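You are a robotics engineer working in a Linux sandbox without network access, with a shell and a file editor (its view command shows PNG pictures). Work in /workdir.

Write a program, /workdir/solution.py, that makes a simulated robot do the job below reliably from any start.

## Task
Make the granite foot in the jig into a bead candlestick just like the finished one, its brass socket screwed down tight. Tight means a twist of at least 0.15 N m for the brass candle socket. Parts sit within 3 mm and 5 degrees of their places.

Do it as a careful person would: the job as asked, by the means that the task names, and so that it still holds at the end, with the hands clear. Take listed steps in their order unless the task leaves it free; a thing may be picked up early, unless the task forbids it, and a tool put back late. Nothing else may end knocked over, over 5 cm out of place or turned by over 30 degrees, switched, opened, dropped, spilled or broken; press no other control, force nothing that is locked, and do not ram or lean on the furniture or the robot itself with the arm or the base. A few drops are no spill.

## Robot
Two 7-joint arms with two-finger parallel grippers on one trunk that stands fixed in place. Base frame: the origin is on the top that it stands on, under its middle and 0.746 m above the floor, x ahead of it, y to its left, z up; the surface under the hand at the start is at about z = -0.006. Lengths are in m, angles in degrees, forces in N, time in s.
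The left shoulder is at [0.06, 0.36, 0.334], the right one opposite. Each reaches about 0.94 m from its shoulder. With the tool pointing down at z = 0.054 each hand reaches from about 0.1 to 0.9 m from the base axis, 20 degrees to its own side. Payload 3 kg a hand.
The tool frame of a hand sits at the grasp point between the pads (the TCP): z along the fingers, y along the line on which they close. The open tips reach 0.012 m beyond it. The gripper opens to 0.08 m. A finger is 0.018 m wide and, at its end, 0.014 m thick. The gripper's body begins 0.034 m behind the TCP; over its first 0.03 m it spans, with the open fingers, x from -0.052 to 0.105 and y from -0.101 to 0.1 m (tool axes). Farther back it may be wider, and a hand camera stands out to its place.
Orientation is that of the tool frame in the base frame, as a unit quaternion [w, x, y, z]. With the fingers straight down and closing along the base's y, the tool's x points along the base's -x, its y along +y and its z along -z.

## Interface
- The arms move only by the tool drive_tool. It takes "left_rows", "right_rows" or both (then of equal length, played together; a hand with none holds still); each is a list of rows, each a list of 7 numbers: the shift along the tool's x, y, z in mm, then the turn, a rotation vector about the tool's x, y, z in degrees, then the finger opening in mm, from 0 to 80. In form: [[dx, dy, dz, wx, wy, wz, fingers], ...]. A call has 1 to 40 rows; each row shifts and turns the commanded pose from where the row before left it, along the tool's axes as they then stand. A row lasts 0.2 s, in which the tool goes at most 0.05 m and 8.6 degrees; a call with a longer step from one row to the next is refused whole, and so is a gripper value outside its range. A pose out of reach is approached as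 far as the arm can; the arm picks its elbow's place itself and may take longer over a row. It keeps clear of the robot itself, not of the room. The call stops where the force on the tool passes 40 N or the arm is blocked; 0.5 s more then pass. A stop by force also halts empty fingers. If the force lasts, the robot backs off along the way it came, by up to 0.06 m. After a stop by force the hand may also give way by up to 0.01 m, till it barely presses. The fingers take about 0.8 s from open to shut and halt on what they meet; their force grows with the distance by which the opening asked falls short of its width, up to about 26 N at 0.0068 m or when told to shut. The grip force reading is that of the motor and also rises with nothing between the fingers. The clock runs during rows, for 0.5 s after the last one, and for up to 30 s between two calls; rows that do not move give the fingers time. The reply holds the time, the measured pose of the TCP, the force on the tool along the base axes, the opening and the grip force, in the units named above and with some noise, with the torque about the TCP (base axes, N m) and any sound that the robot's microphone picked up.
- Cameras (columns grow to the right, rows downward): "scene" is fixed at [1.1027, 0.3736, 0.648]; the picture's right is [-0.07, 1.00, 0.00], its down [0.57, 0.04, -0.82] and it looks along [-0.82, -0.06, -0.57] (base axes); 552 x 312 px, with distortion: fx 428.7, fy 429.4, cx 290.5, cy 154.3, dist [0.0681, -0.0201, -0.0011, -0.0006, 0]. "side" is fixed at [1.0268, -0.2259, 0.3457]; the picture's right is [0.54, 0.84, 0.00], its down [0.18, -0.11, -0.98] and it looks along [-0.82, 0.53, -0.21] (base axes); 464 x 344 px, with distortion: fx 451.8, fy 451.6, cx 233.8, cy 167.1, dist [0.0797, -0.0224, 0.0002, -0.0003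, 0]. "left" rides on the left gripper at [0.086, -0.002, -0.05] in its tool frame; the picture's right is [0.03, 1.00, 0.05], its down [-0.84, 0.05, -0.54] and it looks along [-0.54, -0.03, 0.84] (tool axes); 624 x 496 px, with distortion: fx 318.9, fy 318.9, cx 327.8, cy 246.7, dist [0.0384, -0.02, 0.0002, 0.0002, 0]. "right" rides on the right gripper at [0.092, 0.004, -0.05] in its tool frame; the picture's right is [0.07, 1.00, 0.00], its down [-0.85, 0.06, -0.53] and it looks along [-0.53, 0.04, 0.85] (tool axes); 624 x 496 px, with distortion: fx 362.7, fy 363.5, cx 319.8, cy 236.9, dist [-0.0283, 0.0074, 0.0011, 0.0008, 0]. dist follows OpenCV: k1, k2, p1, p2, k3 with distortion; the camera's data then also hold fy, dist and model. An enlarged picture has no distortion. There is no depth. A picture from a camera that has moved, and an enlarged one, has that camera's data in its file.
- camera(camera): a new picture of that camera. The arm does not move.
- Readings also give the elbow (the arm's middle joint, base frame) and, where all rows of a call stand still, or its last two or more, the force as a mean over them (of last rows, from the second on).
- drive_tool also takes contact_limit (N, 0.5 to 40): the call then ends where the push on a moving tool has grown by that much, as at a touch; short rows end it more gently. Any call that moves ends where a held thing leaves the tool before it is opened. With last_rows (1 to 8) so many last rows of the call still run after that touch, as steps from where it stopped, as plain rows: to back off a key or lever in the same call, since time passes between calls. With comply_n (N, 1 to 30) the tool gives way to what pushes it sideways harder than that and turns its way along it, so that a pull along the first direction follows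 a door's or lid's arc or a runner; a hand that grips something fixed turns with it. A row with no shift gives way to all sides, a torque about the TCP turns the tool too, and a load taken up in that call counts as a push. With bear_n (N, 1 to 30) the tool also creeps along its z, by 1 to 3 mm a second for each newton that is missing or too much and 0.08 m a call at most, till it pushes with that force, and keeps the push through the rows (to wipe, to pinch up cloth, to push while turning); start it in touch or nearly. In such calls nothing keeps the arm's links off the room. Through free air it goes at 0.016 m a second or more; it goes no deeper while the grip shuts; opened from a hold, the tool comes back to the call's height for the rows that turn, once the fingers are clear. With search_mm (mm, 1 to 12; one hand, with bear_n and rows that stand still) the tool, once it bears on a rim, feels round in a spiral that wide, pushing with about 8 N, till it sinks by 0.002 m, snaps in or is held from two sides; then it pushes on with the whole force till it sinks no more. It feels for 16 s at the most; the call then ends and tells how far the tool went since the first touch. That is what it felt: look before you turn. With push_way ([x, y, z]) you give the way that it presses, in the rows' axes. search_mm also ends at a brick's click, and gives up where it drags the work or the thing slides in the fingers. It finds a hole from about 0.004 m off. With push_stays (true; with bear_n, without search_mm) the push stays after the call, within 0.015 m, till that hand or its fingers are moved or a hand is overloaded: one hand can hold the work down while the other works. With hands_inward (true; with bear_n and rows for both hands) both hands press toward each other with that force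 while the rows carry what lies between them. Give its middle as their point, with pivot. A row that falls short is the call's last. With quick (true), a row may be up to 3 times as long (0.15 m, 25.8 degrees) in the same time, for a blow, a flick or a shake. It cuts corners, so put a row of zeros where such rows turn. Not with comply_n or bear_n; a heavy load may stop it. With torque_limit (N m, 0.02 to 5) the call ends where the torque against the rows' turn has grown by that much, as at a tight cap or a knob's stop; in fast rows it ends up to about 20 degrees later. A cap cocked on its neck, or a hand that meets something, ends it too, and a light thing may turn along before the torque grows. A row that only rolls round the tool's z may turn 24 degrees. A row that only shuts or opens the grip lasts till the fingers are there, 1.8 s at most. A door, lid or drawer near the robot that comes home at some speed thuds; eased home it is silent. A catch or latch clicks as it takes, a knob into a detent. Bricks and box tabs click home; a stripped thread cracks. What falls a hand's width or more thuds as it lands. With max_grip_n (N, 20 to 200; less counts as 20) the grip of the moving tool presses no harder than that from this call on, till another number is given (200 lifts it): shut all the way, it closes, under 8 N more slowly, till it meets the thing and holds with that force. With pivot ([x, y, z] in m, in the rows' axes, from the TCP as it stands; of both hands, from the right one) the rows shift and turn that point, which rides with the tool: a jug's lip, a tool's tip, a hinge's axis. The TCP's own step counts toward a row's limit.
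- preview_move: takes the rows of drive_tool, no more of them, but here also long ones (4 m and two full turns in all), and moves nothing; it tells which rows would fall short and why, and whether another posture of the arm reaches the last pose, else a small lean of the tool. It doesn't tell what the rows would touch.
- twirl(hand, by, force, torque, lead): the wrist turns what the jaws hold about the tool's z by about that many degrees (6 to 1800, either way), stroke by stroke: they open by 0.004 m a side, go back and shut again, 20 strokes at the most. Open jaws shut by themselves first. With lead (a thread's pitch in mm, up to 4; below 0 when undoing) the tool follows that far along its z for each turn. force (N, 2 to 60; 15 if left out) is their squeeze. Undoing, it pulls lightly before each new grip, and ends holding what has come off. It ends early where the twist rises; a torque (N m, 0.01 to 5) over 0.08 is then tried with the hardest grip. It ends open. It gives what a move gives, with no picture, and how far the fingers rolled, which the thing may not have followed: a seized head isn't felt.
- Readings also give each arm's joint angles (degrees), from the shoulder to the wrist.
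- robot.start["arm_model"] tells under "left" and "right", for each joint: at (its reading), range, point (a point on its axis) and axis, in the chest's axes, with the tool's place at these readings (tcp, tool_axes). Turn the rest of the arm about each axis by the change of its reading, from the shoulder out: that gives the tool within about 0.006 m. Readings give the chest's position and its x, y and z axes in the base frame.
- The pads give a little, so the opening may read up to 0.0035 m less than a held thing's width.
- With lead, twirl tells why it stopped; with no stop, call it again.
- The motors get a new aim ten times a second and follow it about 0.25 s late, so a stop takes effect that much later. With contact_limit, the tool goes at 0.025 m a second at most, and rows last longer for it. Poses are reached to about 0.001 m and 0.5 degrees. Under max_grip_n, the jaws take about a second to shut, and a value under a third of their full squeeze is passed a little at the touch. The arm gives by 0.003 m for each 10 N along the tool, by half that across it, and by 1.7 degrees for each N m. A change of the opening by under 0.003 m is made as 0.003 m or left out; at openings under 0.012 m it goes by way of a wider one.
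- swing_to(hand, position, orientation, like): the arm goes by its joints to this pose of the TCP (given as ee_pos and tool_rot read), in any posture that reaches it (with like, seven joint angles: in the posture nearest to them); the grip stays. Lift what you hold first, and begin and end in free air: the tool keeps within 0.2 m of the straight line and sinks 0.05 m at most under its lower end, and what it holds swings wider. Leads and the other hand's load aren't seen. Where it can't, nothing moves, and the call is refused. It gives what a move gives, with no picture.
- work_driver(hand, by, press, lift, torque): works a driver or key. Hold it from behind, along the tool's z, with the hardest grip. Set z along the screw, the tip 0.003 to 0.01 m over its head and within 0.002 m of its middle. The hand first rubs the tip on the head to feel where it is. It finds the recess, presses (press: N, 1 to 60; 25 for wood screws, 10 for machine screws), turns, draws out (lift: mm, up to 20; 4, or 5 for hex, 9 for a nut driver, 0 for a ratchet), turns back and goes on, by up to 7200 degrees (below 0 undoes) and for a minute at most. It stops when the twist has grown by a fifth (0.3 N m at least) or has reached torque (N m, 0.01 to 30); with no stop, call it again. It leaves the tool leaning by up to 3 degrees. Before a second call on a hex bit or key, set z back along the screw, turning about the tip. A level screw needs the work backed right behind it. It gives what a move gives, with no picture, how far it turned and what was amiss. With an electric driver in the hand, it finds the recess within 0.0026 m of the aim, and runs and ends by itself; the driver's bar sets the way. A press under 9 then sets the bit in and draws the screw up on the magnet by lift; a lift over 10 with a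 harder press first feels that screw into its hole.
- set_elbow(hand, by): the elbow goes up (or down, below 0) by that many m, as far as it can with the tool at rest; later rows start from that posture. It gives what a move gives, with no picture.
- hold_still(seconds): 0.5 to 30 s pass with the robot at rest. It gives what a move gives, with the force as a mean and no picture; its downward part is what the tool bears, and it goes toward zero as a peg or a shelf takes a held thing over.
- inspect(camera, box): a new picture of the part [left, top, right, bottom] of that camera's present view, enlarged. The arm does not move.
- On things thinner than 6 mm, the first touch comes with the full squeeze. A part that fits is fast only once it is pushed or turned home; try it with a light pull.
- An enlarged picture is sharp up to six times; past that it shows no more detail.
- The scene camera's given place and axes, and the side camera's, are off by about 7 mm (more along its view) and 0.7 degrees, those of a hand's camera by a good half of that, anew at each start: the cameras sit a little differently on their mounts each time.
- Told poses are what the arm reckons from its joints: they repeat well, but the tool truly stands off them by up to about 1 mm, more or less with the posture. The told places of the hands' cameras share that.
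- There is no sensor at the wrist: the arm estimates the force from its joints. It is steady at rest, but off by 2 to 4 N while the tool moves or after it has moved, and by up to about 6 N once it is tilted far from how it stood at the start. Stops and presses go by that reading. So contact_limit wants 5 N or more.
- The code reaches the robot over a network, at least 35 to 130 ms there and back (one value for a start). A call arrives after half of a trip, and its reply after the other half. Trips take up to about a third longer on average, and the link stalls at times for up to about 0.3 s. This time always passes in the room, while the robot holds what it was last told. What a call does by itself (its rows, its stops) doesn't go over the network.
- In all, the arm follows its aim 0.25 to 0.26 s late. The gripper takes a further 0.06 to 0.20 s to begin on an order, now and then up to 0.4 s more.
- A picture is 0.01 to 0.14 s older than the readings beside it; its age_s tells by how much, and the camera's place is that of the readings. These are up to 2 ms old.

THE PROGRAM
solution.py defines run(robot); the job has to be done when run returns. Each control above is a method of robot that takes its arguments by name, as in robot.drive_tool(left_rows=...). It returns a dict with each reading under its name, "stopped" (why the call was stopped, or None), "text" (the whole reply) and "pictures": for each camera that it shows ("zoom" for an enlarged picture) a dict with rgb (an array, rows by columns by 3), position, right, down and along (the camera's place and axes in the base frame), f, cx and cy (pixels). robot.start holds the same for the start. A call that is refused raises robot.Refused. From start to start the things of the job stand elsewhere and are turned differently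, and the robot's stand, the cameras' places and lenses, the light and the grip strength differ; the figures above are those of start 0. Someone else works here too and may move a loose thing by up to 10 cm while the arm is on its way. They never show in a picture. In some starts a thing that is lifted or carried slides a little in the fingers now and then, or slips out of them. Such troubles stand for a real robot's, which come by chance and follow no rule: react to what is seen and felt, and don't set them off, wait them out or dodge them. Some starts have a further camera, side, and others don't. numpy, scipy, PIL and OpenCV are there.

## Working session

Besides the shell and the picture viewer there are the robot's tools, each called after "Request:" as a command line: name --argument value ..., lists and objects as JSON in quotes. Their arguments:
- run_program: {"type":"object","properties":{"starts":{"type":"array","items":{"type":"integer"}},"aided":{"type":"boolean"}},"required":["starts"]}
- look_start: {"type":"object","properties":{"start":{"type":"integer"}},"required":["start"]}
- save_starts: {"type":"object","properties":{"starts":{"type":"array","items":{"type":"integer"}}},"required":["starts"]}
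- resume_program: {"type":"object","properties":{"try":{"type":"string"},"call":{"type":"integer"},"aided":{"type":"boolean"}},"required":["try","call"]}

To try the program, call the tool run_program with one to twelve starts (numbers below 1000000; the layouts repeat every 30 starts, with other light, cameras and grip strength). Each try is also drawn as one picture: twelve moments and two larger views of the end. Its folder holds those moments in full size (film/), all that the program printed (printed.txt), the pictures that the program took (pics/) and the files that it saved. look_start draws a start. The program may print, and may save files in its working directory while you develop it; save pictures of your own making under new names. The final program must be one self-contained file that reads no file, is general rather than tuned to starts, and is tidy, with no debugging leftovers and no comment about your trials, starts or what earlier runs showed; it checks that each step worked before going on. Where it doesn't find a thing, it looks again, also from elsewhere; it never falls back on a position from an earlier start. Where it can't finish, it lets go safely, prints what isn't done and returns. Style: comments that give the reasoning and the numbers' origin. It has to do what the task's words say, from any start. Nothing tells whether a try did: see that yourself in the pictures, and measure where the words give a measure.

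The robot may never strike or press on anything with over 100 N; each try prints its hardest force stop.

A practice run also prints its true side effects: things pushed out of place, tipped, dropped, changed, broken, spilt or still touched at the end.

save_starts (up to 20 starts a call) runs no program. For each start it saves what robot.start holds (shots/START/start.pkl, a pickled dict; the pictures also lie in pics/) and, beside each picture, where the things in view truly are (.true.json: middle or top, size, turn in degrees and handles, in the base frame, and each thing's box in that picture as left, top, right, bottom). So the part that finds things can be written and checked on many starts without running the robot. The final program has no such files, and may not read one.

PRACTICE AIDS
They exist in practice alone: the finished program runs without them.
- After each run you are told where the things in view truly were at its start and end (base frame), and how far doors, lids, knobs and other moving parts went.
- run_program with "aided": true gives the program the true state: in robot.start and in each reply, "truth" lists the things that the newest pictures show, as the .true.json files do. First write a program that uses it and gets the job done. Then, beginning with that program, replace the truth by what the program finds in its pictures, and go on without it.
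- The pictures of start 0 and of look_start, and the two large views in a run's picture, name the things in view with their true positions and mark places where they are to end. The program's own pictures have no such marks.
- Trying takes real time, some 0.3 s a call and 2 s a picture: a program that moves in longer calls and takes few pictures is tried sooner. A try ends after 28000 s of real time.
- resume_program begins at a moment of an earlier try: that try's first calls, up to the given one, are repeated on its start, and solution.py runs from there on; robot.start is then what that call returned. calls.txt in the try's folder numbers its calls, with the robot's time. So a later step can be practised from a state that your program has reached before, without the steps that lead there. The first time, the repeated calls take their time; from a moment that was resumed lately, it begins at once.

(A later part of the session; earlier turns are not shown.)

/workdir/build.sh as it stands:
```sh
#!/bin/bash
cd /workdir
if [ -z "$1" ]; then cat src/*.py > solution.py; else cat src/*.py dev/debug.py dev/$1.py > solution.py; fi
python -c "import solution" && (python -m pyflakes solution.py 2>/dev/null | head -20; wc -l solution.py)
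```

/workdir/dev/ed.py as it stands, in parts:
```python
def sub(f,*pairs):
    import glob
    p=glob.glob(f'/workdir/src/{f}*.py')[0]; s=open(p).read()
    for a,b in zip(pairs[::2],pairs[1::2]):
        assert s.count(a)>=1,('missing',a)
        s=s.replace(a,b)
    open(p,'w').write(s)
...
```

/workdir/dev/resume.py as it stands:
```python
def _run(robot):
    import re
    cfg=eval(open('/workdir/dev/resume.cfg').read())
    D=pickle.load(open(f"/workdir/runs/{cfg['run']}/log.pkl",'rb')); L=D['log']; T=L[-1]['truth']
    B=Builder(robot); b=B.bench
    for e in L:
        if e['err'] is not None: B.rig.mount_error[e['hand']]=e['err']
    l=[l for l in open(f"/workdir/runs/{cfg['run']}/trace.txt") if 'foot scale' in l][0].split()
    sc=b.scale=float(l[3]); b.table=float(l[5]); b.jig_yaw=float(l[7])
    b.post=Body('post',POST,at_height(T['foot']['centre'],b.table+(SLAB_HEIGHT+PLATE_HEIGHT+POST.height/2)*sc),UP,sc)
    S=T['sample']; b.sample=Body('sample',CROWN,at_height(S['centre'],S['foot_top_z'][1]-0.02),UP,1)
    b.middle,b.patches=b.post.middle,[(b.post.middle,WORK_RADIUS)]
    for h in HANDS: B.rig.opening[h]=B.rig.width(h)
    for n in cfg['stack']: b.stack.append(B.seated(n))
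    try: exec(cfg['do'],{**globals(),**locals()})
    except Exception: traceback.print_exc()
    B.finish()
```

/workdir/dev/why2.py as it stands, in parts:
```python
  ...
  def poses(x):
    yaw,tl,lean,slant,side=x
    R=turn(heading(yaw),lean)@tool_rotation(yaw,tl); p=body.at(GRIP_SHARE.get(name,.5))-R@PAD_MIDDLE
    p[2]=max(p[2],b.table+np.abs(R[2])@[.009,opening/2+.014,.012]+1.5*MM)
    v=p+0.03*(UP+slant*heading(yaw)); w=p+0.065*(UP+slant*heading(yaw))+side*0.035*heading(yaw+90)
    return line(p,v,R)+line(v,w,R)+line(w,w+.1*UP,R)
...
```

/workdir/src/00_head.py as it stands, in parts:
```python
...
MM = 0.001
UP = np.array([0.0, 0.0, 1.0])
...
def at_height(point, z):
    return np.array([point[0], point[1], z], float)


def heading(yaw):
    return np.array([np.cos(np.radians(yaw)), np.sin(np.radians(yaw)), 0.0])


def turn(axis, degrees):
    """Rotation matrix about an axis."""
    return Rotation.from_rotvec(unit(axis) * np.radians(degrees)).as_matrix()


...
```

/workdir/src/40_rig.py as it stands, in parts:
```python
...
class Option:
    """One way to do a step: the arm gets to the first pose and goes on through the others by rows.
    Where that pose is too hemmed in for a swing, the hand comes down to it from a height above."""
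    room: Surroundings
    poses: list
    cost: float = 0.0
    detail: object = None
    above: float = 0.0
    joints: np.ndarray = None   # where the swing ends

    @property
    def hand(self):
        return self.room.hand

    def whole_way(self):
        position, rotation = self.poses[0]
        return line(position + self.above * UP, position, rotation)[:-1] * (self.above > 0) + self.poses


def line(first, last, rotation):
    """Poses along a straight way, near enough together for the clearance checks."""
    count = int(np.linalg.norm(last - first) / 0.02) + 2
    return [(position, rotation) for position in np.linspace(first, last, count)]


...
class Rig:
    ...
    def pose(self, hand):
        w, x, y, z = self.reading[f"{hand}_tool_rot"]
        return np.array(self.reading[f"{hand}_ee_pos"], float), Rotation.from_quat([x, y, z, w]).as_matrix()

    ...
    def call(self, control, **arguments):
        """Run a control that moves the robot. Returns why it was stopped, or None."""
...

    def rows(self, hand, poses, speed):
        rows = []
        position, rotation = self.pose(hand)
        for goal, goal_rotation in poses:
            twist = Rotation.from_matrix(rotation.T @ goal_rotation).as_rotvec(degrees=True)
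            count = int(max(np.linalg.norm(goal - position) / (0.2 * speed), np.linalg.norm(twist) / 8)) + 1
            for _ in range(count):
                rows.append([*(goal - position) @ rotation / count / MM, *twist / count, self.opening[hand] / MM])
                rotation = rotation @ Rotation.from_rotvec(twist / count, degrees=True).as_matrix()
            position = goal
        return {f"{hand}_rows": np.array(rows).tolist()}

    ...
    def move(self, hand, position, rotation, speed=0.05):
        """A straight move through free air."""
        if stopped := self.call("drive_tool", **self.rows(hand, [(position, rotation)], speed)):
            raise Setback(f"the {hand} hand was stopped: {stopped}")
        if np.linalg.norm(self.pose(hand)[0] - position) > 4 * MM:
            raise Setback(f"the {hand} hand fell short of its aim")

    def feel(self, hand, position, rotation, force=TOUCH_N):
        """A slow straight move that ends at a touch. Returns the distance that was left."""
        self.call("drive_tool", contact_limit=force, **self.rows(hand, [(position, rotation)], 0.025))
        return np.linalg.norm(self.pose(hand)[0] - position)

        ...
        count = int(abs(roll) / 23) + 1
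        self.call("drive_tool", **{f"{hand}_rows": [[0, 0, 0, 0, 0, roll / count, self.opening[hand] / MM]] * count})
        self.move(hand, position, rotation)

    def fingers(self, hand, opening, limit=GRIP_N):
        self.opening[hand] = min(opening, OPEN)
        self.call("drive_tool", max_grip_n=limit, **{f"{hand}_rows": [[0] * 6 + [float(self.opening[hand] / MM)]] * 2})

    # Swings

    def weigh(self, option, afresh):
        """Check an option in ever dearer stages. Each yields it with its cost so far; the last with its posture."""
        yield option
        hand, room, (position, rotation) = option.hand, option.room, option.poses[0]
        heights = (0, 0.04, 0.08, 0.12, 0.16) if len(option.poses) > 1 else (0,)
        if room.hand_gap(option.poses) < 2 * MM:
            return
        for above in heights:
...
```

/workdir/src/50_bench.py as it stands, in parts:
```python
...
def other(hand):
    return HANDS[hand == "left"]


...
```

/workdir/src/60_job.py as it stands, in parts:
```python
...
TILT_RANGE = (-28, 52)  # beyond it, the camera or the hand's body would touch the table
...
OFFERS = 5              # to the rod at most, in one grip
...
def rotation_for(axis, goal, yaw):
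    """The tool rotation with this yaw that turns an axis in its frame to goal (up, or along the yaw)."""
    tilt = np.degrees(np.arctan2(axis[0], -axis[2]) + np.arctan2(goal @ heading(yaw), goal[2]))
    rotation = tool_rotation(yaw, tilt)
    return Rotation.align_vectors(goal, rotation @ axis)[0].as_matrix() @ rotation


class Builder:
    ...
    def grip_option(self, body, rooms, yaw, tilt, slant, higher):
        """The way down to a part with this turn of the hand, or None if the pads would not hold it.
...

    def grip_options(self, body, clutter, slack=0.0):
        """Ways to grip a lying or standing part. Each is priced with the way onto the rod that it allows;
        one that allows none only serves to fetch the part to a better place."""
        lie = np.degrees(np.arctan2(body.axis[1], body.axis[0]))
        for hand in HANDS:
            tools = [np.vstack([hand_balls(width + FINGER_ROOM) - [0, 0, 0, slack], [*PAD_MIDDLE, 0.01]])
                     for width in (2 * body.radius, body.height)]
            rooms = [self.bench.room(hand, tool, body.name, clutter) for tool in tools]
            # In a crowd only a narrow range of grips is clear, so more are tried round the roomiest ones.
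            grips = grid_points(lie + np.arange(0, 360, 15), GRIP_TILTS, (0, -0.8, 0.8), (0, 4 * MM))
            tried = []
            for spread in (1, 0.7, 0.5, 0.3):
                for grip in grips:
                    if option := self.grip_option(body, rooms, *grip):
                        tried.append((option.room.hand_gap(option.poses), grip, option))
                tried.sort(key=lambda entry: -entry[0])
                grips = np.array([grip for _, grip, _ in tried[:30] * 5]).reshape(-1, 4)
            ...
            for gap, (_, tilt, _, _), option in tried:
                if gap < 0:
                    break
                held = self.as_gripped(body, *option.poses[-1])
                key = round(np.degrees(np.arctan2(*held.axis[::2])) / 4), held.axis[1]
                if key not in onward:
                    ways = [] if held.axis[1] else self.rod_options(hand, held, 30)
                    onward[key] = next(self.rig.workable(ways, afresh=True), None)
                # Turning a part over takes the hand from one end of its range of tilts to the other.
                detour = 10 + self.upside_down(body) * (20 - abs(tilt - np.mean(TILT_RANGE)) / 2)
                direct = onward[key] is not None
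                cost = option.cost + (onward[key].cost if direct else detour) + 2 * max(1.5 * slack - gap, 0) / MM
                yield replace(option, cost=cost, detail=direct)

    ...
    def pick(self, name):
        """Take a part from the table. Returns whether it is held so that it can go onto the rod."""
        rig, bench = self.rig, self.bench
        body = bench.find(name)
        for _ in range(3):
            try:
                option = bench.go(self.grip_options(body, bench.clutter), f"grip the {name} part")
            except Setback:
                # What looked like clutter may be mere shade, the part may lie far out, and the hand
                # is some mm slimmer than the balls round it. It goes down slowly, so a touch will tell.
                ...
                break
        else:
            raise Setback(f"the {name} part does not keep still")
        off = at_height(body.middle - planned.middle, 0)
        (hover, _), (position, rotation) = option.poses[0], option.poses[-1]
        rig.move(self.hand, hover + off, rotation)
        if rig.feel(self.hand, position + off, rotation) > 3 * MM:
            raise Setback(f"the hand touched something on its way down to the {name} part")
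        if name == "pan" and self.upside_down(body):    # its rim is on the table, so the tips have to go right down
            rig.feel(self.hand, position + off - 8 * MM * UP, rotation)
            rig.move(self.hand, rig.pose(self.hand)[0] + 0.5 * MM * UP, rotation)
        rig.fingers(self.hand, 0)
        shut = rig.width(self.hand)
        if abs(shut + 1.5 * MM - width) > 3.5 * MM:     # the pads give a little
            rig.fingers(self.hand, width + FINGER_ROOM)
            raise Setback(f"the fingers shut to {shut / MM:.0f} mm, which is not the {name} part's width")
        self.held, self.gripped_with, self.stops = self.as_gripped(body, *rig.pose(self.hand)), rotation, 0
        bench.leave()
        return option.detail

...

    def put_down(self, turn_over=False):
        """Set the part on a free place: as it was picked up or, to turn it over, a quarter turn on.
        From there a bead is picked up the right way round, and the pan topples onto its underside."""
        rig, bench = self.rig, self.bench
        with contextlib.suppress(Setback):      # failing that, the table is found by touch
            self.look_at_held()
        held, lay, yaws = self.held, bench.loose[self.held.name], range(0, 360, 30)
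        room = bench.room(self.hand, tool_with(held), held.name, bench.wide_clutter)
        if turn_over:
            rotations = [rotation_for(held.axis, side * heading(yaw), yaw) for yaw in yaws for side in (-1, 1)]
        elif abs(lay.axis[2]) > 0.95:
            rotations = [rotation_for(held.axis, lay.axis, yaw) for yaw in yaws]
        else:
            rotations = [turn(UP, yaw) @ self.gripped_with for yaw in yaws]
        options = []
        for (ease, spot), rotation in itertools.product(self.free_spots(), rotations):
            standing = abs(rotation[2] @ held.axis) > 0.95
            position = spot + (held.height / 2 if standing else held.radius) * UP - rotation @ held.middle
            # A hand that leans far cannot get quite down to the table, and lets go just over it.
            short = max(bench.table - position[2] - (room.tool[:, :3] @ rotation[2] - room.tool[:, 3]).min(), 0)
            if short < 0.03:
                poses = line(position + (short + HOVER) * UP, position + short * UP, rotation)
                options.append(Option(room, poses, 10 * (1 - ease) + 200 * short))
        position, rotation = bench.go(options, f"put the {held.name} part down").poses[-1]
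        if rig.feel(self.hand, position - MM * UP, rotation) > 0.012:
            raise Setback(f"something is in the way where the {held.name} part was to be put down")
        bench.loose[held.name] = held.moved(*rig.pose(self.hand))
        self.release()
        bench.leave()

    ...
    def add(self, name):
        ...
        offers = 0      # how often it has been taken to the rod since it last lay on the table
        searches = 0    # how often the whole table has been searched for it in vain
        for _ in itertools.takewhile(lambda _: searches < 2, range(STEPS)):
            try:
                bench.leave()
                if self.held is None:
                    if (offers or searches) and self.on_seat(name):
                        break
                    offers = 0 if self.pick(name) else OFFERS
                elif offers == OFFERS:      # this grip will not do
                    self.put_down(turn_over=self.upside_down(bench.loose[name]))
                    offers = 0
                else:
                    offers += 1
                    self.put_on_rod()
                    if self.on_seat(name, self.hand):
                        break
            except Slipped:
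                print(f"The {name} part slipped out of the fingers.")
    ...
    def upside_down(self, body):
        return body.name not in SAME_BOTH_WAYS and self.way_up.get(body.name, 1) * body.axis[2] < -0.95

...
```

```bash
cd /workdir/dev; python tr.py 035_start91 2>/dev/null | grep -v "colour\|fit_resting\|scan\|clutter\|look down" | cut -c1-190 | head -80; cat tr.py; ls ../runs/035_start91
```

```text
437/16 went grip the pan part left cost 12.0 tilt -28 False [-14. 13. -8. 148. 110. 16. -137.] gap 42.9 
438/16 fingers<pick at [436.4 546.5 76.] w 64.7 g 0.1 F [-0.5, 2.5, -0.3] 
443/17 feel<pick at [417.7 549. 11.7] w 64.7 g 0.1 F [1.2, 1.1, -1.4] 
444/17 feel<pick at [418.5 548.9 9.2] w 64.7 g 0.1 F [0.2, 1.6, -1.2] stopped in row 2 (left hand): the force on the tool changed by as much 
447/17 fingers<pick at [418.5 549. 10.6] w 49.6 g 22.0 F [0.2, 2.3, 2.1] 
449/17 fingers<add at [421.7 548.8 23.3] w 40.0 g 0.1 F [-0.2, 1.5, -1.7] 
466/22 went grip the pan part left cost 11.9 tilt -28 False [-19. 11. -4. 150. 113. 15. -140.] gap 45.0 
467/22 fingers<pick at [420.9 548.6 76.4] w 65.0 g 0.2 F [0.5, 1.0, -1.6] 
472/23 feel<pick at [419.3 547.9 10.5] w 65.0 g 0.0 F [2.5, 0.3, 0.0] 
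473/23 feel<pick at [418.7 548.6 9.] w 65.0 g 0.1 F [1.2, 1.2, -0.3] stopped in row 2 (left hand): the force on the tool passed its limit a 
475/23 fingers<pick at [418.5 548.7 10.6] w 49.6 g 22.0 F [0.5, 1.1, 3.4] 
478/23 fingers<add at [419. 549.1 25.1] w 40.0 g 0.0 F [0.3, -0.6, -2.5] 
495/28 went grip the pan part left cost 12.3 tilt -28 False [-7. 13. -14. 148. 126. 13. -140.] gap 45.0 
497/28 fingers<pick at [424.5 548.3 75.8] w 65.0 g 0.1 F [-0.3, 2.0, -0.9] 
501/29 feel<pick at [418.5 548.3 10.8] w 65.0 g 0.0 F [0.8, 1.8, 0.5] 
502/29 feel<pick at [418.3 548.4 9.6] w 65.0 g 0.1 F [-0.3, 1.2, 0.0] stopped in row 2 (left hand): the force on the tool changed by as much 
505/29 fingers<pick at [418.2 548. 11.5] w 0.0 g 15.9 F [-0.4, 1.3, 4.5] 
507/29 fingers<pick at [418. 547.9 11.4] w 65.0 g 0.1 F [0.8, 1.6, -1.8] 
507/29 !! pick<add the fingers shut to 0 mm, which is not the pan part's width
526/35 went grip the pan part left cost 11.8 tilt 52 False [-33. 12. -1. 154. 132. 42. 13.] gap 29.3 
527/35 fingers<pick at [433.7 552.2 75.9] w 65.0 g 0.2 F [0.4, 2.3, -1.9] 
532/36 feel<pick at [444.1 550.1 11.1] w 65.0 g 0.2 F [0.4, 0.4, -0.2] 
533/36 feel<pick at [443.8 550. 8.7] w 65.0 g 0.0 F [1.0, 1.2, -1.7] stopped in row 2 (left hand): the force on the tool changed by as much 
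535/36 fingers<pick at [444.1 550.4 10.1] w 49.6 g 22.1 F [-1.0, 0.6, 0.3] 
538/36 fingers<add at [441.1 550.4 23.] w 40.0 g 0.0 F [1.7, 3.7, -2.4] 
551/41 went grip the pan part left cost 11.5 tilt 52 False [-39. 14. 5. 152. 130. 41. 13.] gap 26.6 
552/41 fingers<pick at [447.6 548.5 75.8] w 65.0 g 0.0 F [-0.9, 3.8, -1.9] 
557/42 feel<pick at [444.4 549.8 11.3] w 65.0 g 0.0 F [1.9, 2.5, -0.7] 
558/42 feel<pick at [443. 549.3 8.8] w 65.0 g 0.1 F [-0.4, 1.4, -1.3] stopped in row 2 (left hand): the force on the tool changed by as much 
560/42 fingers<pick at [444.4 549.6 11.] w 49.0 g 21.0 F [0.6, 2.9, 4.2] 
563/42 fingers<add at [444.7 548.8 28.3] w 40.0 g 0.1 F [1.1, 2.7, -2.0] 
577/47 went grip the pan part left cost 12.0 tilt 52 False [-33. 13. 2. 152. 145. 39. 10.] gap 30.3 
579/47 fingers<pick at [452.2 548.6 76.2] w 65.0 g 0.0 F [1.3, 1.5, -0.9] 
583/48 feel<pick at [444.8 548.6 10.8] w 65.0 g 0.1 F [0.0, 1.4, -2.2] 
584/48 feel<pick at [443.5 549. 8.8] w 65.0 g 0.2 F [1.4, 1.4, -1.4] stopped in row 2 (left hand): the force on the tool changed by as much 
587/48 fingers<pick at [444.3 548.8 11.6] w 49.0 g 21.1 F [-0.8, 1.5, 5.2] 
589/48 fingers<add at [446.2 549. 27.3] w 40.0 g 0.0 F [1.7, 2.4, -2.0] 
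607/53 went grip the pan part left cost 12.5 tilt -28 False [24. 21. -40. 144. 131. 13. -122.] gap 23.8 
608/53 fingers<pick at [451.9 549.7 75.9] w 65.0 g 0.2 F [0.5, 0.6, 0.2] 
613/54 feel<pick at [446.2 548.6 11.3] w 65.0 g 0.0 F [0.9, 0.9, -1.5] 
614/54 feel<pick at [445.9 548.6 9.4] w 65.0 g 0.1 F [1.0, 1.4, -2.4] stopped in row 2 (left hand): the force on the tool changed by as much 
616/54 fingers<pick at [445.6 548.3 11.2] w 0.0 g 17.8 F [0.2, -0.5, 1.7] 
618/54 fingers<pick at [445.5 548.2 11.2] w 65.0 g 0.0 F [0.6, 0.2, -3.4] 
618/54 !! pick<add the fingers shut to 0 mm, which is not the pan part's width
638/60 went grip the pan part left cost 13.0 tilt -28 False [-98. 35. 59. 145. -124. 24. 100.] gap 22.7 
639/60 fingers<pick at [463.8 551.1 76.4] w 65.0 g 0.1 F [0.1, 1.7, -0.7] 
643/61 feel<pick at [472.5 556.8 12.4] w 65.0 g 0.1 F [0.3, 1.1, -1.5] 
645/61 feel<pick at [472.2 555.7 9.3] w 65.0 g 0.0 F [0.5, 0.6, 0.4] stopped in row 2 (left hand): the force on the tool changed by as much 
647/61 fingers<pick at [472.2 556.5 11.1] w 49.3 g 21.8 F [0.8, 1.3, 3.6] 
649/61 fingers<add at [470.3 554.7 23.7] w 40.3 g 0.1 F [0.3, 0.0, -1.6] 
669/66 went grip the pan part left cost 12.9 tilt -24 False [-34. 19. 3. 136. 33. 40. -143.] gap 13.0 
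671/66 fingers<pick at [473.4 558.6 75.7] w 65.5 g 0.0 F [2.3, 1.3, 0.0] 
675/67 feel<pick at [474.1 559.2 11.6] w 65.5 g 0.0 F [-0.6, -0.7, 0.4] 
676/67 feel<pick at [473.4 559.7 9.2] w 65.5 g 0.1 F [0.7, -0.6, 0.8] stopped in row 2 (left hand): the force on the tool changed by as much 
679/67 fingers<pick at [475.6 562.8 16.2] w 0.0 g 17.0 F [-1.5, 1.1, 8.3] stopped in row 2 (left hand): the held thing left the tool; the comman 
681/67 fingers<pick at [475.6 562.8 16.1] w 64.4 g 0.1 F [0.2, 0.8, 0.8] 
681/67 !! pick<add the fingers shut to 0 mm, which is not the pan part's width
712/88 went grip the pan part left cost 12.1 tilt 52 False [-25. 16. -2. 147. 144. 38. 13.] gap 21.0 
713/88 fingers<pick at [488.8 542.9 75.7] w 64.4 g 0.1 F [-0.1, 3.2, -0.8] 
719/89 went grip the pan part left cost 11.6 tilt 52 False [-29. 15. 2. 148. 149. 37. 10.] gap 22.6 
720/89 fingers<pick at [481.1 543. 75.7] w 64.4 g 0.2 F [1.6, 2.7, -2.3] 
724/90 feel<pick at [474.6 543.6 11.5] w 64.4 g 0.1 F [0.2, 2.1, -1.6] 
725/90 feel<pick at [474.7 543.7 8.8] w 64.4 g 0.0 F [0.3, 1.7, -0.7] stopped in row 2 (left hand): the force on the tool changed by as much 
727/90 fingers<pick at [474.9 543.7 9.3] w 50.5 g 21.8 F [1.2, 1.6, -0.6] 
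730/90 fingers<add at [478.1 543. 54.3] w 40.0 g 0.0 F [0.2, 0.3, -0.4] 
747/96 went grip the pan part left cost 11.4 tilt -28 False [-63. 20. 34. 142. 40. 27. -128.] gap 16.7 
749/96 fingers<pick at [480.3 537.6 76.] w 65.0 g 0.0 F [0.9, 1.0, -1.4] 
753/97 feel<pick at [479.8 541.5 11.6] w 65.0 g 0.0 F [0.8, -0.2, -1.1] 
754/97 feel<pick at [478.7 541.4 9.3] w 65.0 g 0.1 F [0.8, 0.6, 1.2] stopped in row 2 (left hand): the force on the tool changed by as much 
756/97 fingers<pick at [479.7 541.6 11.1] w 49.3 g 21.9 F [0.6, -1.0, 4.1] 
758/97 fingers<add at [479.2 540.3 24.3] w 40.6 g 0.0 F [0.4, 0.7, -2.7] 
776/102 went grip the pan part left cost 11.9 tilt -28 False [-2. 18. -25. 141. 68. 39. -140.] gap 10.5 
777/102 fingers<pick at [478.5 542.7 76.3] w 65.5 g 0.0 F [1.9, 1.4, 0.0] 
782/103 feel<pick at [478.5 542.1 10.8] w 65.5 g 0.0 F [0.4, 1.4, -0.6] 
783/103 feel<pick at [478.9 541.7 9.4] w 65.5 g 0.2 F [-0.1, 3.1, -0.5] stopped in row 2 (left hand): the force on the tool changed by as much 
785/103 fingers<pick at [478.5 542.5 11.5] w 49.0 g 21.3 F [1.5, 1.8, 5.2] 
787/103 fingers<add at [478.3 541.6 20.3] w 39.7 g 0.0 F [0.6, 0.5, -1.1] 
import sys,glob,re
f=sorted(glob.glob(f'/workdir/runs/{sys.argv[1]}/trace.txt'))[-1]
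out=[]
for l in open(f).read().splitlines():
    m=re.match(r'(\S+ fit \S+ \[.*?\]) found (\S+) (\S+)',l)
    if m:
        key=m[1]+m[3]
        if out and out[-1][0]==key:
            if float(m[2])>out[-1][1]: out[-1]=(key,float(m[2]),l)
            continue
        out.append((key,float(m[2]),l))
    else: out.append((None,0,l))
for _,_,l in out: print(re.sub(r'\s+',' ',l.replace('fit locate<','').replace('drive_tool ','').replace('-0.]','0]').replace('-0. ','0 ')).replace('[ ','[').replace(' ]',']')[:190])
calls.txt
film
film.png
log.pkl
pics
printed.txt
solution.py
trace.txt
```

```bash
cd /workdir/dev; cp -r ../src /tmp/src_before_tip; cat ed.py; cat full.py | head -90; sed -n 120,175p ../src/30_shapes.py
```

```text
def sub(f,*pairs):
    import glob
    p=glob.glob(f'/workdir/src/{f}*.py')[0]; s=open(p).read()
    for a,b in zip(pairs[::2],pairs[1::2]):
        assert s.count(a)>=1,('missing',a)
        s=s.replace(a,b)
    open(p,'w').write(s)
def fn(f,name,new):
    """replace a whole def (method or function) by new text"""
    import glob,ast
    p=glob.glob(f'/workdir/src/{f}*.py')[0]; s=open(p).read()
    n=[n for n in ast.walk(ast.parse(s)) if isinstance(n,ast.FunctionDef) and n.name==name]
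    assert len(n)==1,(name,len(n)); n=n[0]
    L=s.split('\n'); a=min([n.lineno]+[d.lineno for d in n.decorator_list])-1; b=n.end_lineno
    new=new.strip('\n')
    if not new:
        while b<len(L) and not L[b].strip(): b+=1
    L[a:b]=new.split('\n') if new else []
    open(p,'w').write('\n'.join(L))
after(Bench,'measure_foot',lambda r,s:tr('foot scale %.3f table %.4f yaw %d'%(s.scale,s.table,s.jig_yaw),NOWTR.get('foot')))
after(Bench,'read_candlestick',lambda r,s,*a:tr('sample',[b.name+'+-'[int(b.axis[2]<0)] for b in r]))
after(Bench,'scan',lambda r,s,*a:tr('scan','%.2f'%r[0]))
after(Bench,'clutter_in',lambda r,s,*a:tr('clutter',len(r)))
after(Builder,'add',lambda r,s,n:tr('== added',n))
after(globals(),'colour_match',lambda r,v,b:callers(1,3) in ('scan','candidates','confirm') or tr('   colour',b.name,'%.2f'%r))
_run=run
def run(robot):
    t0=time.time()
    try: _run(spy(robot))
    except Exception: traceback.print_exc()
    dump(); print('real',round(time.time()-t0),'cpu',round(time.process_time()),now())
STEPS=12
TW=[]
after(Rig,'twist',lambda r,s,h:TW.append(r))
after(Builder,'swing_socket',lambda r,s,*a:tr('twist %.2f'%(TW[-2]-TW[-1])))
    middle: np.ndarray
    axis: np.ndarray
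    scale: float

    @property
    def radius(self):
        return self.shape.radius * self.scale

    @property
    def height(self):
        return self.shape.height * self.scale

    def at(self, share):
        """The point on the axis at this share of the height."""
        return self.middle + (share - 0.5) * self.height * self.axis

    def placed(self, own):
        return self.at(0) + self.scale * own @ frame_about(self.axis).T

    def own(self, point):
        return (point - self.at(0)) @ frame_about(self.axis) / self.scale

    def surface(self, view):
        points = self.placed(self.shape.surface(self.own(view.eye)))
        return points[view.shows(points)]

    def moved(self, position, rotation):
        """The body, given in a frame with this pose, as it stands outside that frame."""
        return replace(self, middle=position + rotation @ self.middle, axis=rotation @ self.axis)

    def within(self, position, rotation):
        return self.moved(-position @ rotation, rotation.T)

    def outline(self, view):
        points, tangents = self.shape.edges(self.own(view.eye))
        return self.placed(points), tangents @ frame_about(self.axis).T


def fit_body(views, body, reach, shift=(5, 5, 5), lean=0.0, grow=0.0):
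    """Fit a body to pictures. shift (mm), lean (degrees) and grow are the doubts about its place,
    axis and scale. Returns the fitted body and the share of its outline that was found."""
    frame = frame_about(body.axis)

    def pose(x):
        rotation = frame @ Rotation.from_rotvec([*x[3:5], 0]).as_matrix()
        return body.middle + x[:3], rotation, body.scale + x[5]

    def model(x, view):
        middle, rotation, scale = pose(x)
        points, tangents = body.shape.edges((view.eye - middle) @ rotation / scale + centre)
        shown = view.shows(place(x, points, view))
        return points[shown], tangents[shown]

    def place(x, own, view):
        middle, rotation, scale = pose(x)
        slip = x[6:].reshape(-1, 2)[views.index(view)] @ view.axes[:2]
```

```bash
cd /workdir; cat src/35_find.py | sed -n 1,120p; cat dev/debug.py | head -80
```

```text
# ---------------------------------------------------------------------------
# Recognising things
# ---------------------------------------------------------------------------

# Ranges of hue (degrees) and saturation, wide enough for lamplight and daylight alike.
COLOURS = {"teal": (143, 198, 0.3, 1), "green": (75, 135, 0.3, 1), "blue": (210, 258, 0.18, 1),
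           "purple": (262, 330, 0.25, 1), "red": (345, 375, 0.5, 1), "yellow": (33, 63, 0.6, 1),
           "cream": (10, 75, 0, 0.55), "pan": (10, 75, 0, 0.48), "socket": (18, 56, 0.38, 1),
           "pan's underside": (-5, 32, 0.45, 1)}
RIGHT_COLOUR = 0.35     # share of a part's surface that has to be within its range; the rest may be glint or shade
WOOD_LIKE = ("yellow", "socket", "cream")       # colour tells these neither from the table nor surely apart
# How a part can come to rest, as its axis' angle over the horizontal.
REST_ANGLES = {"yellow": (90, 41, 0), "blue": (90, 14, -90), "pan": (90, -90), "socket": (90, 18, 0, -90)}


def colour_likeness(name, rgb):
    hsv = cv2.cvtColor(np.float32(rgb).reshape(1, -1, 3) / 255, cv2.COLOR_RGB2HSV).reshape(np.shape(rgb))
    hue, saturation = hsv[..., 0], hsv[..., 1]
    first, last, palest, fullest = COLOURS[name]
    off_hue = np.abs((hue - (first + last) / 2 + 180) % 360 - 180) - (last - first) / 2
    off_hue = np.maximum(off_hue, 0) * np.clip(saturation / 0.1 - 1, 0, 1)      # white has no hue
    off_saturation = np.maximum(np.maximum(palest - saturation, saturation - fullest), 0)
    glare = np.sort(rgb)[..., 1] > 250       # in full sun any colour can burn out
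    return np.maximum(np.exp(-(off_hue / 7) ** 2 - (off_saturation / 0.09) ** 2), 0.4 * glare)


def colour_match(views, body):
    colours = np.vstack([view.colours(body.surface(view)) for view in views])
    name = "pan's underside" if body.name == "pan" and body.axis[2] < 0 else body.name
    return colour_likeness(name, colours).mean() if len(colours) else 0.0


def paleness(view, body):
    """How much more blue a part sends back than the table round it: about twice as much if it is white."""
    ring = body.middle + (body.radius + 8 * MM) * np.array([heading(way) for way in range(0, 360, 10)]) @ view.axes
    blue = np.percentile([0, *view.colours(body.surface(view))[:, 2]], 93)
    return np.inf if blue > 215 else (blue + 5) / (np.median(view.colours(ring)[:, 2]) + 5)


def peaks(score, least, spacing):
    """Pixels and values of the local maxima over least, best first."""
    rows, columns = np.nonzero((score == ndimage.maximum_filter(score, int(spacing) * 2 + 1)) & (score > least))
    order = np.argsort(-score[rows, columns])
    return np.column_stack([columns, rows])[order], score[rows, columns][order]


def well_apart(scored, distance):
    """Of entries that begin with a score and a place, the best at each place."""
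    kept = []
    for entry in sorted(scored, key=lambda entry: -entry[0]):
        if all(apart(entry[1], other[1]) > distance for other in kept):
            kept.append(entry)
    return kept


def pixels_per_mm(view):
    return view.pixels_per_metre(view.on_level(view.size / 2, 0.0)) * MM


def blurred(image, sigma):
    return cv2.GaussianBlur(np.float32(image), (0, 0), sigma, borderType=cv2.BORDER_CONSTANT)


def granite_places(views):
    """Where slabs of speckled stone may be, likeliest first. Little else has strong edges
    in all directions within a few mm, all over a patch as wide as a foot."""
    found = []
    for view in views:
        mm = pixels_per_mm(view)
        gy, gx = np.gradient(blurred(np.log(view.rgb.min(2) + 20.0), 0.5 * mm) * mm)
        xx, yy, xy = (blurred(product, 2.5 * mm) for product in (gx * gx, gy * gy, gx * gy))
        weaker = np.sqrt(np.abs(xx + yy - np.hypot(xx - yy, 2 * xy)) / 2)
        pixels, shares = peaks(blurred((weaker > 0.07) & (view.covered == 0), 25 * mm), 0.3, 40 * mm)
        found += zip(shares, view.on_level(pixels, SLAB_HEIGHT))
    return [place for _, place in well_apart(found, 0.08)]


def roundness(view, radius):
    """How well the edges at about this distance from each pixel run round it."""
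    mm = pixels_per_mm(view)
    half = int((radius / MM + 7) * mm)
    y, x = np.mgrid[-half:half + 1, -half:half + 1]
    ring = np.exp(-0.5 * ((np.hypot(x, y) / mm - radius / MM) / 2.2) ** 2)
    ring = ring / ring.sum() * np.exp(2j * np.arctan2(y, x))
    cosine, sine, strength = cv2.split(view.edges(1.0))
    weight = strength ** 2 / (strength ** 2 + FAINT_EDGE ** 2) * (view.covered == 0)

    def round_ring(image, kernel):
        return cv2.filter2D(image * weight, -1, kernel, borderType=cv2.BORDER_CONSTANT)

    # A straight edge that grazes the ring scores too, so what all runs one way is taken off.
    one_way = np.hypot(round_ring(cosine, np.abs(ring)), round_ring(sine, np.abs(ring)))
    return round_ring(cosine, ring.real) + round_ring(sine, ring.imag) - 0.5 * one_way


def likely_pixels(view, name, scale):
    """The few places in a picture from above that are roundish and coloured like a part."""
    mm, radius = pixels_per_mm(view), SHAPES[name].radius * scale
    colour = np.max([colour_likeness(side, view.rgb) for side in COLOURS if side.startswith(name)], 0)
    return peaks(roundness(view, radius) * blurred(colour, 0.4 * radius / MM * mm), 0.03, 12 * mm)[0][:4]


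def resting_poses(name, scale, view, pixel, level, yaw_step):
    """The ways a part may lie on a surface at this level so as to show at this pixel."""
    shape, bodies = SHAPES[name], []
    for angle in np.radians(REST_ANGLES.get(name, (90, 0))):
        above = scale * ((shape.profile - [0, shape.height / 2]) @ [np.cos(angle), -np.sin(angle)]).max()
        span = 1 if np.cos(angle) < 0.1 else 180 if angle == 0 and name in SAME_BOTH_WAYS else 360
        axes = [heading(yaw) * np.cos(angle) + UP * np.sin(angle) for yaw in range(0, span, yaw_step)]
        bodies += [Body(name, shape, view.on_level(pixel, level + above), axis, scale) for axis in axes]
    if name == "pan":       # its two sides have much the same outline, but one is white and one is copper
        return [max(bodies, key=lambda body: colour_match([view], body))]
    return bodies


def locate_held(view, body, pivot, closing):
    """A part that was gripped at pivot; since then it may have slid, or tipped about the pads' closing line."""
    def evidence(fit):

# ---- dev only
import pickle, time, traceback, functools, sys
LOG=[]; TR={}; DBG={}; TRACE=[]; FITS=[]; NOWTR={}
np.set_printoptions(suppress=True,linewidth=200)
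def _kind(n): return {'enamel':'pan','brass':'socket','granite':'foot','finished':'sample','sample':'sign'}.get(n.split()[0],n.split()[0]) if any(w in n for w in ('clay bead','drip pan','candle','granite foot','sample sign')) else n
def callers(n=2,skip=2):
    f=sys._getframe(skip); names=[]
    while f:
        if f.f_code.co_name not in ('enlarged','close_up','<listcomp>','<genexpr>','wrapped','run','<module>','_run','<lambda>','inspect','keep') and f.f_code.co_filename.endswith('solution.py'): names.append(f.f_code.co_name)
        f=f.f_back
    return '<'.join(names[:n])
def _truth(rep):
    for t in rep.get('truth') or []: NOWTR[_kind(t['name'])]=t; TR.setdefault(t['name'],t)
def spy(robot):
    def keep(hand,rep):
        _truth(rep)
        p=dict(list(rep['pictures'].values())[0]); p['rgb']=cv2.imencode('.png',p['rgb'],[cv2.IMWRITE_PNG_COMPRESSION,1])[1] if not JPG else cv2.imencode('.jpg',p['rgb'],[cv2.IMWRITE_JPEG_QUALITY,95,cv2.IMWRITE_JPEG_SAMPLING_FACTOR,cv2.IMWRITE_JPEG_SAMPLING_FACTOR_444])[1]
        rig=DBG.get('rig'); rd=rig.reading if rig else robot.start
        LOG.append(dict(tag=callers(),pic=p,hand=hand,err=rig.mount_error[hand].copy() if rig else None,t=rd['t'],
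            truth=dict(NOWTR),reading={k:v for k,v in rd.items() if k.startswith(HANDS)}))
        return rep
    _truth(robot.start)
    class R:
        def __getattr__(s,k): return getattr(robot,k)
        def camera(s,camera): return keep(camera,robot.camera(camera=camera)) if camera in HANDS else robot.camera(camera=camera)
        def inspect(s,camera,box): return keep(camera,robot.inspect(camera=camera,box=box))
    return R()
JPG=True
def after(owner,name,fn):
    old=getattr(owner,name) if isinstance(owner,type) else owner[name]
    @functools.wraps(old)
    def wrapped(*a,**k):
        r=old(*a,**k)
        try: fn(r,*a,**k)
        except Exception as e: TRACE.append('HOOK ERROR %s %r'%(name,e))
        return r
    setattr(owner,name,wrapped) if isinstance(owner,type) else owner.__setitem__(name,wrapped)
def now(): return '%d/%d'%(DBG['rig'].reading['t'] if 'rig' in DBG else 0,len(LOG))
def tr(*a): TRACE.append(now()+' '+' '.join(map(str,a)))
def mm(v): return (np.asarray(v)*1000).round(1)
def vs(b):
    t=NOWTR.get({'thread':'foot','post':'foot','collar':'foot','crown':'socket'}.get(b.name,b.name))
    if not t: return ''
    if b.name in ('thread','post','sample','crown'): return 'err %s'%mm(b.at(1)-np.r_[t['centre'][:2],t['foot_top_z'][1]])
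    return 'err %s'%mm(b.middle-t['centre'])
def bs(b): return '%s at %s axis %s s %.3f %s'%(b.name,mm(b.middle),b.axis.round(2),b.scale,vs(b))
after(Rig,'__init__',lambda r,s,*a:DBG.update(rig=s))
after(Bench,'__init__',lambda r,s,*a:DBG.update(bench=s))
after(Builder,'__init__',lambda r,s,*a:DBG.update(builder=s))
after(Rig,'enlarged',lambda r,*a:setattr(r,'idx',len(LOG)-1))
after(Rig,'calibrate',lambda r,s,h,*a:tr('cal',h,mm(s.mount_error[h])))
def _fit(r,views,*a,**k):
    b,f=r; FITS.append(([getattr(v,'idx',-1) for v in views],b.name,b.shape.profile,b.middle.copy(),b.axis.copy(),b.scale,f)); tr('fit',callers(2,3),FITS[-1][0],'found %.2f'%f,bs(b))
after(globals(),'fit_body',_fit)
def _call(r,s,control,**k):
    _truth(s.reading); DBG['n']=DBG.get('n',0)+1
    h=k.get('hand') or next((h for h in HANDS if h+'_rows' in k),'left')
    if r or s.reading.get('heard') or control=='twirl' or 'contact_limit' in k or 'max_grip_n' in k or 'bear_n' in k:
        tr(' ',control,callers(2,3),'at',mm(s.pose(h)[0]),'w %.1f'%(s.width(h)*1000),'g',s.reading[h+'_gripper_force'],'F',s.reading[h+'_wrist_force'],(r or '')[:70],s.reading.get('heard') or '',s.reading.get('fingers rolled') or '',(s.reading['strokes'],s.joints(h)[6]) if 'strokes' in s.reading else '')
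after(Rig,'call',_call)
def _sw(r,s,h,j):
    if not r: tr('!! missed swing',h,j.round(),'now',s.joints(h).round())
after(Rig,'swing',_sw)
def _go(o,s,opts,purpose):
    R=o.poses[-1][1]
    tr('went',purpose,o.hand,'cost %.1f'%o.cost,'tilt %.0f'%np.degrees(np.arctan2(R[2,0],-R[2,2])),o.detail if not isinstance(o.detail,Body) else '',o.joints.round(),'gap %.1f'%(o.room.hand_gap(o.poses)*1e3),'above %.2f'%o.above if o.above else '')
after(Bench,'go',_go)
def _sb(s,m): Exception.__init__(s,m); tr('!!',callers(2,2),str(m)[:250])
Setback.__init__=_sb
def dump():
    pickle.dump(dict(log=LOG,truth=TR,fits=FITS),open('log.pkl','wb')); open('trace.txt','w').write('\n'.join(TRACE)+'\n')
```

```bash
cd /workdir; sed -n 95,235p src/10_arm.py
```

```text
        track.append(joints)
    return np.stack(track, 1), through


def ball_row(first, last, radius, count):
    return [(*point, radius) for point in np.linspace(first, last, count)]


# Balls (x, y, z, radius) that wrap links 1 to 6 in their own frames. The left arm mirrors the right.
LINK_BALLS = {"right": [np.array(balls) for balls in (
    [(0, -0.075, 0, 0.06), (0, -0.03, 0, 0.06), (0, -0.03, -0.07, 0.06)],
    [(0, 0, 0.075, 0.06), (0, -0.06, 0.035, 0.06), (0, -0.12, 0, 0.06), (0, -0.17, 0, 0.06)],
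    [(0, 0, -0.1, 0.06), (0.02, 0.01, -0.05, 0.055), (0.08, 0.06, 0, 0.055), (0.08, 0.02, 0, 0.055)],
    [(0, 0, 0.06, 0.055), (0, 0, 0.02, 0.055), (-0.06, 0.05, 0.01, 0.055), (-0.08, 0.095, 0, 0.06)],
    [(0, 0, -0.22, 0.06), (0, 0.05, -0.18, 0.05), *ball_row((0, 0.08, -0.14), (0, 0.095, -0.05), 0.033, 4),
     (0, 0.07, 0, 0.06)],
    [(0, 0, 0.025, 0.056), (0.04, 0.01, 0.02, 0.054), (0.085, -0.01, 0, 0.052), (0.085, 0.04, 0, 0.054)])]}
LINK_BALLS["left"] = [balls * ([1, 1, -1, 1] if i % 2 else [1, -1, 1, 1])
                      for i, balls in enumerate(LINK_BALLS["right"])]


def hand_balls(opening):
    """Balls that wrap the hand in the tool frame. The edges that come nearest the work get small ones."""
    balls = ball_row((0, 0, -0.115), (0, 0, -0.15), 0.05, 2)                        # flange
    balls += ball_row((0, -0.062, -0.122), (0, 0.062, -0.122), 0.03, 2)             # its buttons
    balls += ball_row((0.03, 0, -0.1), (0.08, 0, -0.083), 0.007, 7) + [(0.1, 0, -0.071, 0.024)]     # camera
    balls += [(-0.036, 0, -0.065, 0.018)]                                           # box on the other side
    for z in (-0.05, -0.08):
        balls += ball_row((-0.048, -0.016, z), (-0.048, 0.016, z), 0.006, 4)
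        balls += ball_row((0, -0.083, z - 0.004), (0, 0.083, z - 0.004), 0.021, 9)  # body
    for side in (-1, 1):
        balls += ball_row((side * 0.0135, -0.096, -0.0395), (side * 0.0135, 0.096, -0.0395), 0.006, 17)
        y = side * opening / 2
        balls += ball_row((0, y + side * 0.007, -0.002), (0, y + side * 0.016, -0.028), 0.0105, 4)
        balls += ball_row((-0.003, y + side * 0.007, 0.005), (0.003, y + side * 0.007, 0.005), 0.008, 2)
    return np.array(balls)


def carried(frames, balls):
    """Balls given in a moving frame, placed for each of its poses."""
    centres = balls[:, :3] @ frames[:, :3, :3].transpose(0, 2, 1) + frames[:, None, :3, 3]
    return np.dstack([centres, np.broadcast_to(balls[:, 3], centres.shape[:2])])


def pose_frames(poses):
    frames = np.tile(np.eye(4), (len(poses), 1, 1))
    frames[:, :3, 3], frames[:, :3, :3] = zip(*poses)
    return frames


@dataclass
class Block:
    """An upright obstacle: a rectangle grown by a radius, between two heights."""
    middle: np.ndarray
    top: float
    radius: float = 0.0
    half: tuple = (0.0, 0.0)
    yaw: float = 0.0
    bottom: float = -1.0

    def corners(self):
        ways = np.array([heading(yaw) for yaw in range(15, 360, 30)])
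        ring = (np.sign(ways) * [*self.half, 0] + ways * self.radius) @ turn(UP, self.yaw).T
        return np.vstack([ring + at_height(self.middle, z) for z in (max(self.bottom, -0.005), self.top)])

    def gap(self, balls):
        plan = np.abs((balls[..., :2] - self.middle[:2]) @ turn(UP, self.yaw)[:2, :2]) - self.half
        side = np.linalg.norm(np.maximum(plan, 0), axis=-1) + np.minimum(plan.max(-1), 0) - self.radius
        above = np.maximum(balls[..., 2] - self.top, self.bottom - balls[..., 2])
        outside = np.hypot(np.maximum(side, 0), np.maximum(above, 0))
        return outside + np.minimum(np.maximum(side, above), 0) - balls[..., 3]


# The trunk, measured in pictures: the mast's drum and bracket, each arm's pedestal and column ...
TRUNK_BLOCKS = [Block(np.zeros(3), 0.045, 0.056), Block(np.zeros(3), 0.09, 0.04),
                Block(np.array([-0.017, 0, 0]), 0.122, 0.028, (0.066, 0), bottom=0.075)]
for _shoulder in SHOULDER.values():
    TRUNK_BLOCKS += [Block(_shoulder - [0.04, 0, 0], 0.05, 0.075, (0.04, 0.015)),
                     Block(_shoulder - [0.025, 0, 0], 0.11, 0.062, (0.025, 0)), Block(_shoulder, 0.3, 0.058)]
# ... and the mast's pole, which leans back, with the head on top.
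TRUNK_BALLS = np.array(ball_row((-0.003, 0, 0.12), (-0.11, 0, 0.73), 0.023, 28) + [(-0.1, 0, 0.88, 0.17)])
BASE_PLATES = [Block(shoulder - [0.032, 0, 0], 0.004, half=(0.13, 0.105)) for shoulder in SHOULDER.values()]
OWN_GAP = 0.012         # swings that come nearer than about this to the robot itself may be refused
ELBOW_DOUBT = 0.012     # a swing ends some degrees from the posture asked for, so links get extra room


def ball_gap(balls, others):
    """Least gap between two sets of balls, per pose."""
    a, b = balls[..., :3], others[..., :3]
    squares = (a * a).sum(-1)[..., None] + (b * b).sum(-1)[..., None, :] - 2 * a @ np.swapaxes(b, -1, -2)
    return (np.sqrt(np.abs(squares)) - balls[..., 3:] - others[..., None, :, 3]).min((-1, -2))


@dataclass
class Surroundings:
    """What one arm has to keep clear of."""
    hand: str
    tool: np.ndarray        # balls round the hand and what it holds
    blocks: list            # things on the table
    balls: np.ndarray       # the mast's pole, the other arm and unknown things
    table: float
    patches: list           # middle and radius of the places where the arm may come low

    UNSEEN_HEIGHT = 0.31    # beyond them stand things as tall as a leaflet stand
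    LOOSE_HEIGHT = 0.042    # loose things may be anywhere, so swings pass over all of them

    def _gap(self, balls, doubt=0.0, own_gap=OWN_GAP):
        inside = [radius - apart(balls, middle) for middle, radius in self.patches]
        gaps = np.max([balls[..., 2] - self.UNSEEN_HEIGHT, *inside], 0) - balls[..., 3]
        for blocks, extra in ((self.blocks, doubt), (TRUNK_BLOCKS, own_gap)):
            for block in blocks:
                near = balls[..., 2] - balls[..., 3] < block.top + 0.06
                if near.any():
                    gaps[near] = np.minimum(gaps[near], block.gap(balls[near]) - extra)
        return np.minimum(np.minimum(gaps.min(1), ball_gap(balls, self.balls) - own_gap), 0.045)

    def hand_gap(self, poses, own_gap=MM):
        """Clearance of the hand alone. The table is left out: the fingers work just over it."""
        return self._gap(carried(pose_frames(poses), self.tool), own_gap=own_gap).min()

    def link_gap(self, joints):
        """Clearance of the links, and of hand and wrist from their own shoulder."""
        frames = link_frames(self.hand, joints)
        links = [carried(frames[:, i], balls) for i, balls in enumerate(LINK_BALLS[self.hand])]
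        hand = carried(frames[:, 6], self.tool[self.tool[:, 3] > 0.01])
        moving = np.hstack(links[2:])
        own = np.minimum(ball_gap(np.hstack([links[4][:, 2:], links[5], hand]), np.hstack(links[:2])) - OWN_GAP,
                         ball_gap(hand[:, 4:], links[4][:, :4]) + 0.01)
        return np.min([self._gap(moving, ELBOW_DOUBT), own,
                       (moving[..., 2] - moving[..., 3]).min(1) - self.table - self.LOOSE_HEIGHT], 0)

    def gap(self, joints):
        """Clearance of the whole arm on its way."""
        hand = carried(link_frames(self.hand, joints)[:, 6], self.tool)
        lowest = (hand[..., 2] - hand[..., 3]).min(1)
        return np.min([self.link_gap(joints), self._gap(hand), lowest - self.table - self.LOOSE_HEIGHT], 0)


JOINT_WEIGHT = np.array([1, 1, 1, 1, 0.7, 0.7, 0.4])   # roughly how far each joint throws the hand
ALIKE = 20              # postures nearer than this are much the same
DRAWN_IN = (-72, 0, 150, 0, 102)    # joints 2 to 6 with the hand 0.17 m from the shoulder's axis
```

```bash
cd /workdir/dev; cat > e.py <<'EOF'
from ed import *
sub('40','''    Where that pose is too hemmed in for a swing, the hand comes down to it from a height above."""''',
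'''    Where that pose is too hemmed in for a swing, the hand comes down to it from a height above."""''',
'''    detail: object = None
    above''','''    detail: object = None
    then: tuple = ()            # poses for what follows the step
    above''',
'''return line(position + self.above * UP, position, rotation)[:-1] * (self.above > 0) + self.poses''',
'''down = line(position + self.above * UP, position, rotation)[:-1] if self.above else []
        return [*down, *self.poses, *self.then]''',
'''    # Swings
''','''    def grip_briefly(self, hand, poses):
        """Shut, go through these poses and open again, with no pause in between."""
        opening, self.opening[hand] = self.opening[hand], 0
        (rows,) = self.rows(hand, poses, 0.1, 20).values()
        self.opening[hand] = opening
        self.call("drive_tool", quick=True, **{f"{hand}_rows": [[0] * 7, *rows, [0] * 7, [0] * 6 + [opening / MM]]})

    # Swings
''',
'def rows(self, hand, poses, speed):','def rows(self, hand, poses, speed, degrees=8):',
'np.linalg.norm(twist) / 8))','np.linalg.norm(twist) / degrees))')
sub('60','''    def grip_options(self, body, clutter, slack=0.0):''','''    def tipping_options(self, body, rooms):
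        """Ways to grip a part that stands on its head, and to roll it over its rim through the hand's whole range.
        It topples onto its side or, if it is the pan, right round. The wide pan lifts the hand, which can lean on."""
        angles = np.linspace(0, np.ptp(TILT_RANGE) + 10 * (body.name == "pan"), 7)[1:]
        for yaw, (tilt, way) in itertools.product(range(0, 360, 15), zip(TILT_RANGE, (1, -1))):
            if option := self.grip_option(body, rooms, yaw, tilt, 0, 0):
                position, rotation = option.poses[-1]
                hinge = way * rotation[:, 1]
                rim = body.middle - body.height / 2 * UP + body.radius * np.cross(hinge, UP)
                turns = [turn(hinge, angle) for angle in angles]
                yield replace(option, then=[(rim + by @ (position - rim), by @ rotation) for by in turns])

    def grip_options(self, body, clutter, slack=0.0):''',
'''            # In a crowd only a narrow''','''            if self.upside_down(body):
                yield from self.tipping_options(body, rooms)
            # In a crowd only a narrow''',
'''                # Turning a part over takes the hand from one end of its range of tilts to the other.
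                detour = 10 + self.upside_down(body) * (20 - abs(tilt - np.mean(TILT_RANGE)) / 2)
''','',
'if direct else detour)','if direct else 10)',
'''        """Take a part from the table. Returns whether it is held so that it can go onto the rod."""''',
'''        """Take a part from the table, or tip it over. Returns whether it is held so that it can go onto the rod."""''',
'''        if name == "pan" and self.upside_down(body):    # its rim is on the table, so the tips have to go right down
            rig.feel(self.hand, position + off - 8 * MM * UP, rotation)
            rig.move(self.hand, rig.pose(self.hand)[0] + 0.5 * MM * UP, rotation)
''','''        if option.then:
            # The pan's rim is on the table, and its sloping wall holds for a second or two if it is gripped right down.
            rig.feel(self.hand, position + off - 8 * MM * UP, rotation)
            off = rig.pose(self.hand)[0] - position + MM * UP
            rig.grip_briefly(self.hand, [(place + off, turned) for place, turned in option.then])
            bench.way_out.insert(0, at_height(rig.pose(self.hand)[0], hover[2]))
            return False
''',
'''    def put_down(self, turn_over=False):
        """Set the part on a free place: as it was picked up or, to turn it over, a quarter turn on.
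        From there a bead is picked up the right way round, and the pan topples onto its underside."""''',
'''    def put_down(self):
        """Set the part on a free place, the same way up as it was picked up."""''',
'''        if turn_over:
            rotations = [rotation_for(held.axis, side * heading(yaw), yaw) for yaw in yaws for side in (-1, 1)]
        elif abs(lay''','''        if abs(lay''',
'''                    offers = 0 if self.pick(name) else OFFERS
''','''                    offers = 0 if self.pick(name) or self.held is None else OFFERS
''',
'self.put_down(turn_over=self.upside_down(bench.loose[name]))','self.put_down()')
EOF
PYTHONPATH=. python e.py; cd ..; cat dev/full.py dev/resume.py > dev/res.py; ./build.sh res
```

```text
2266 solution.py
```

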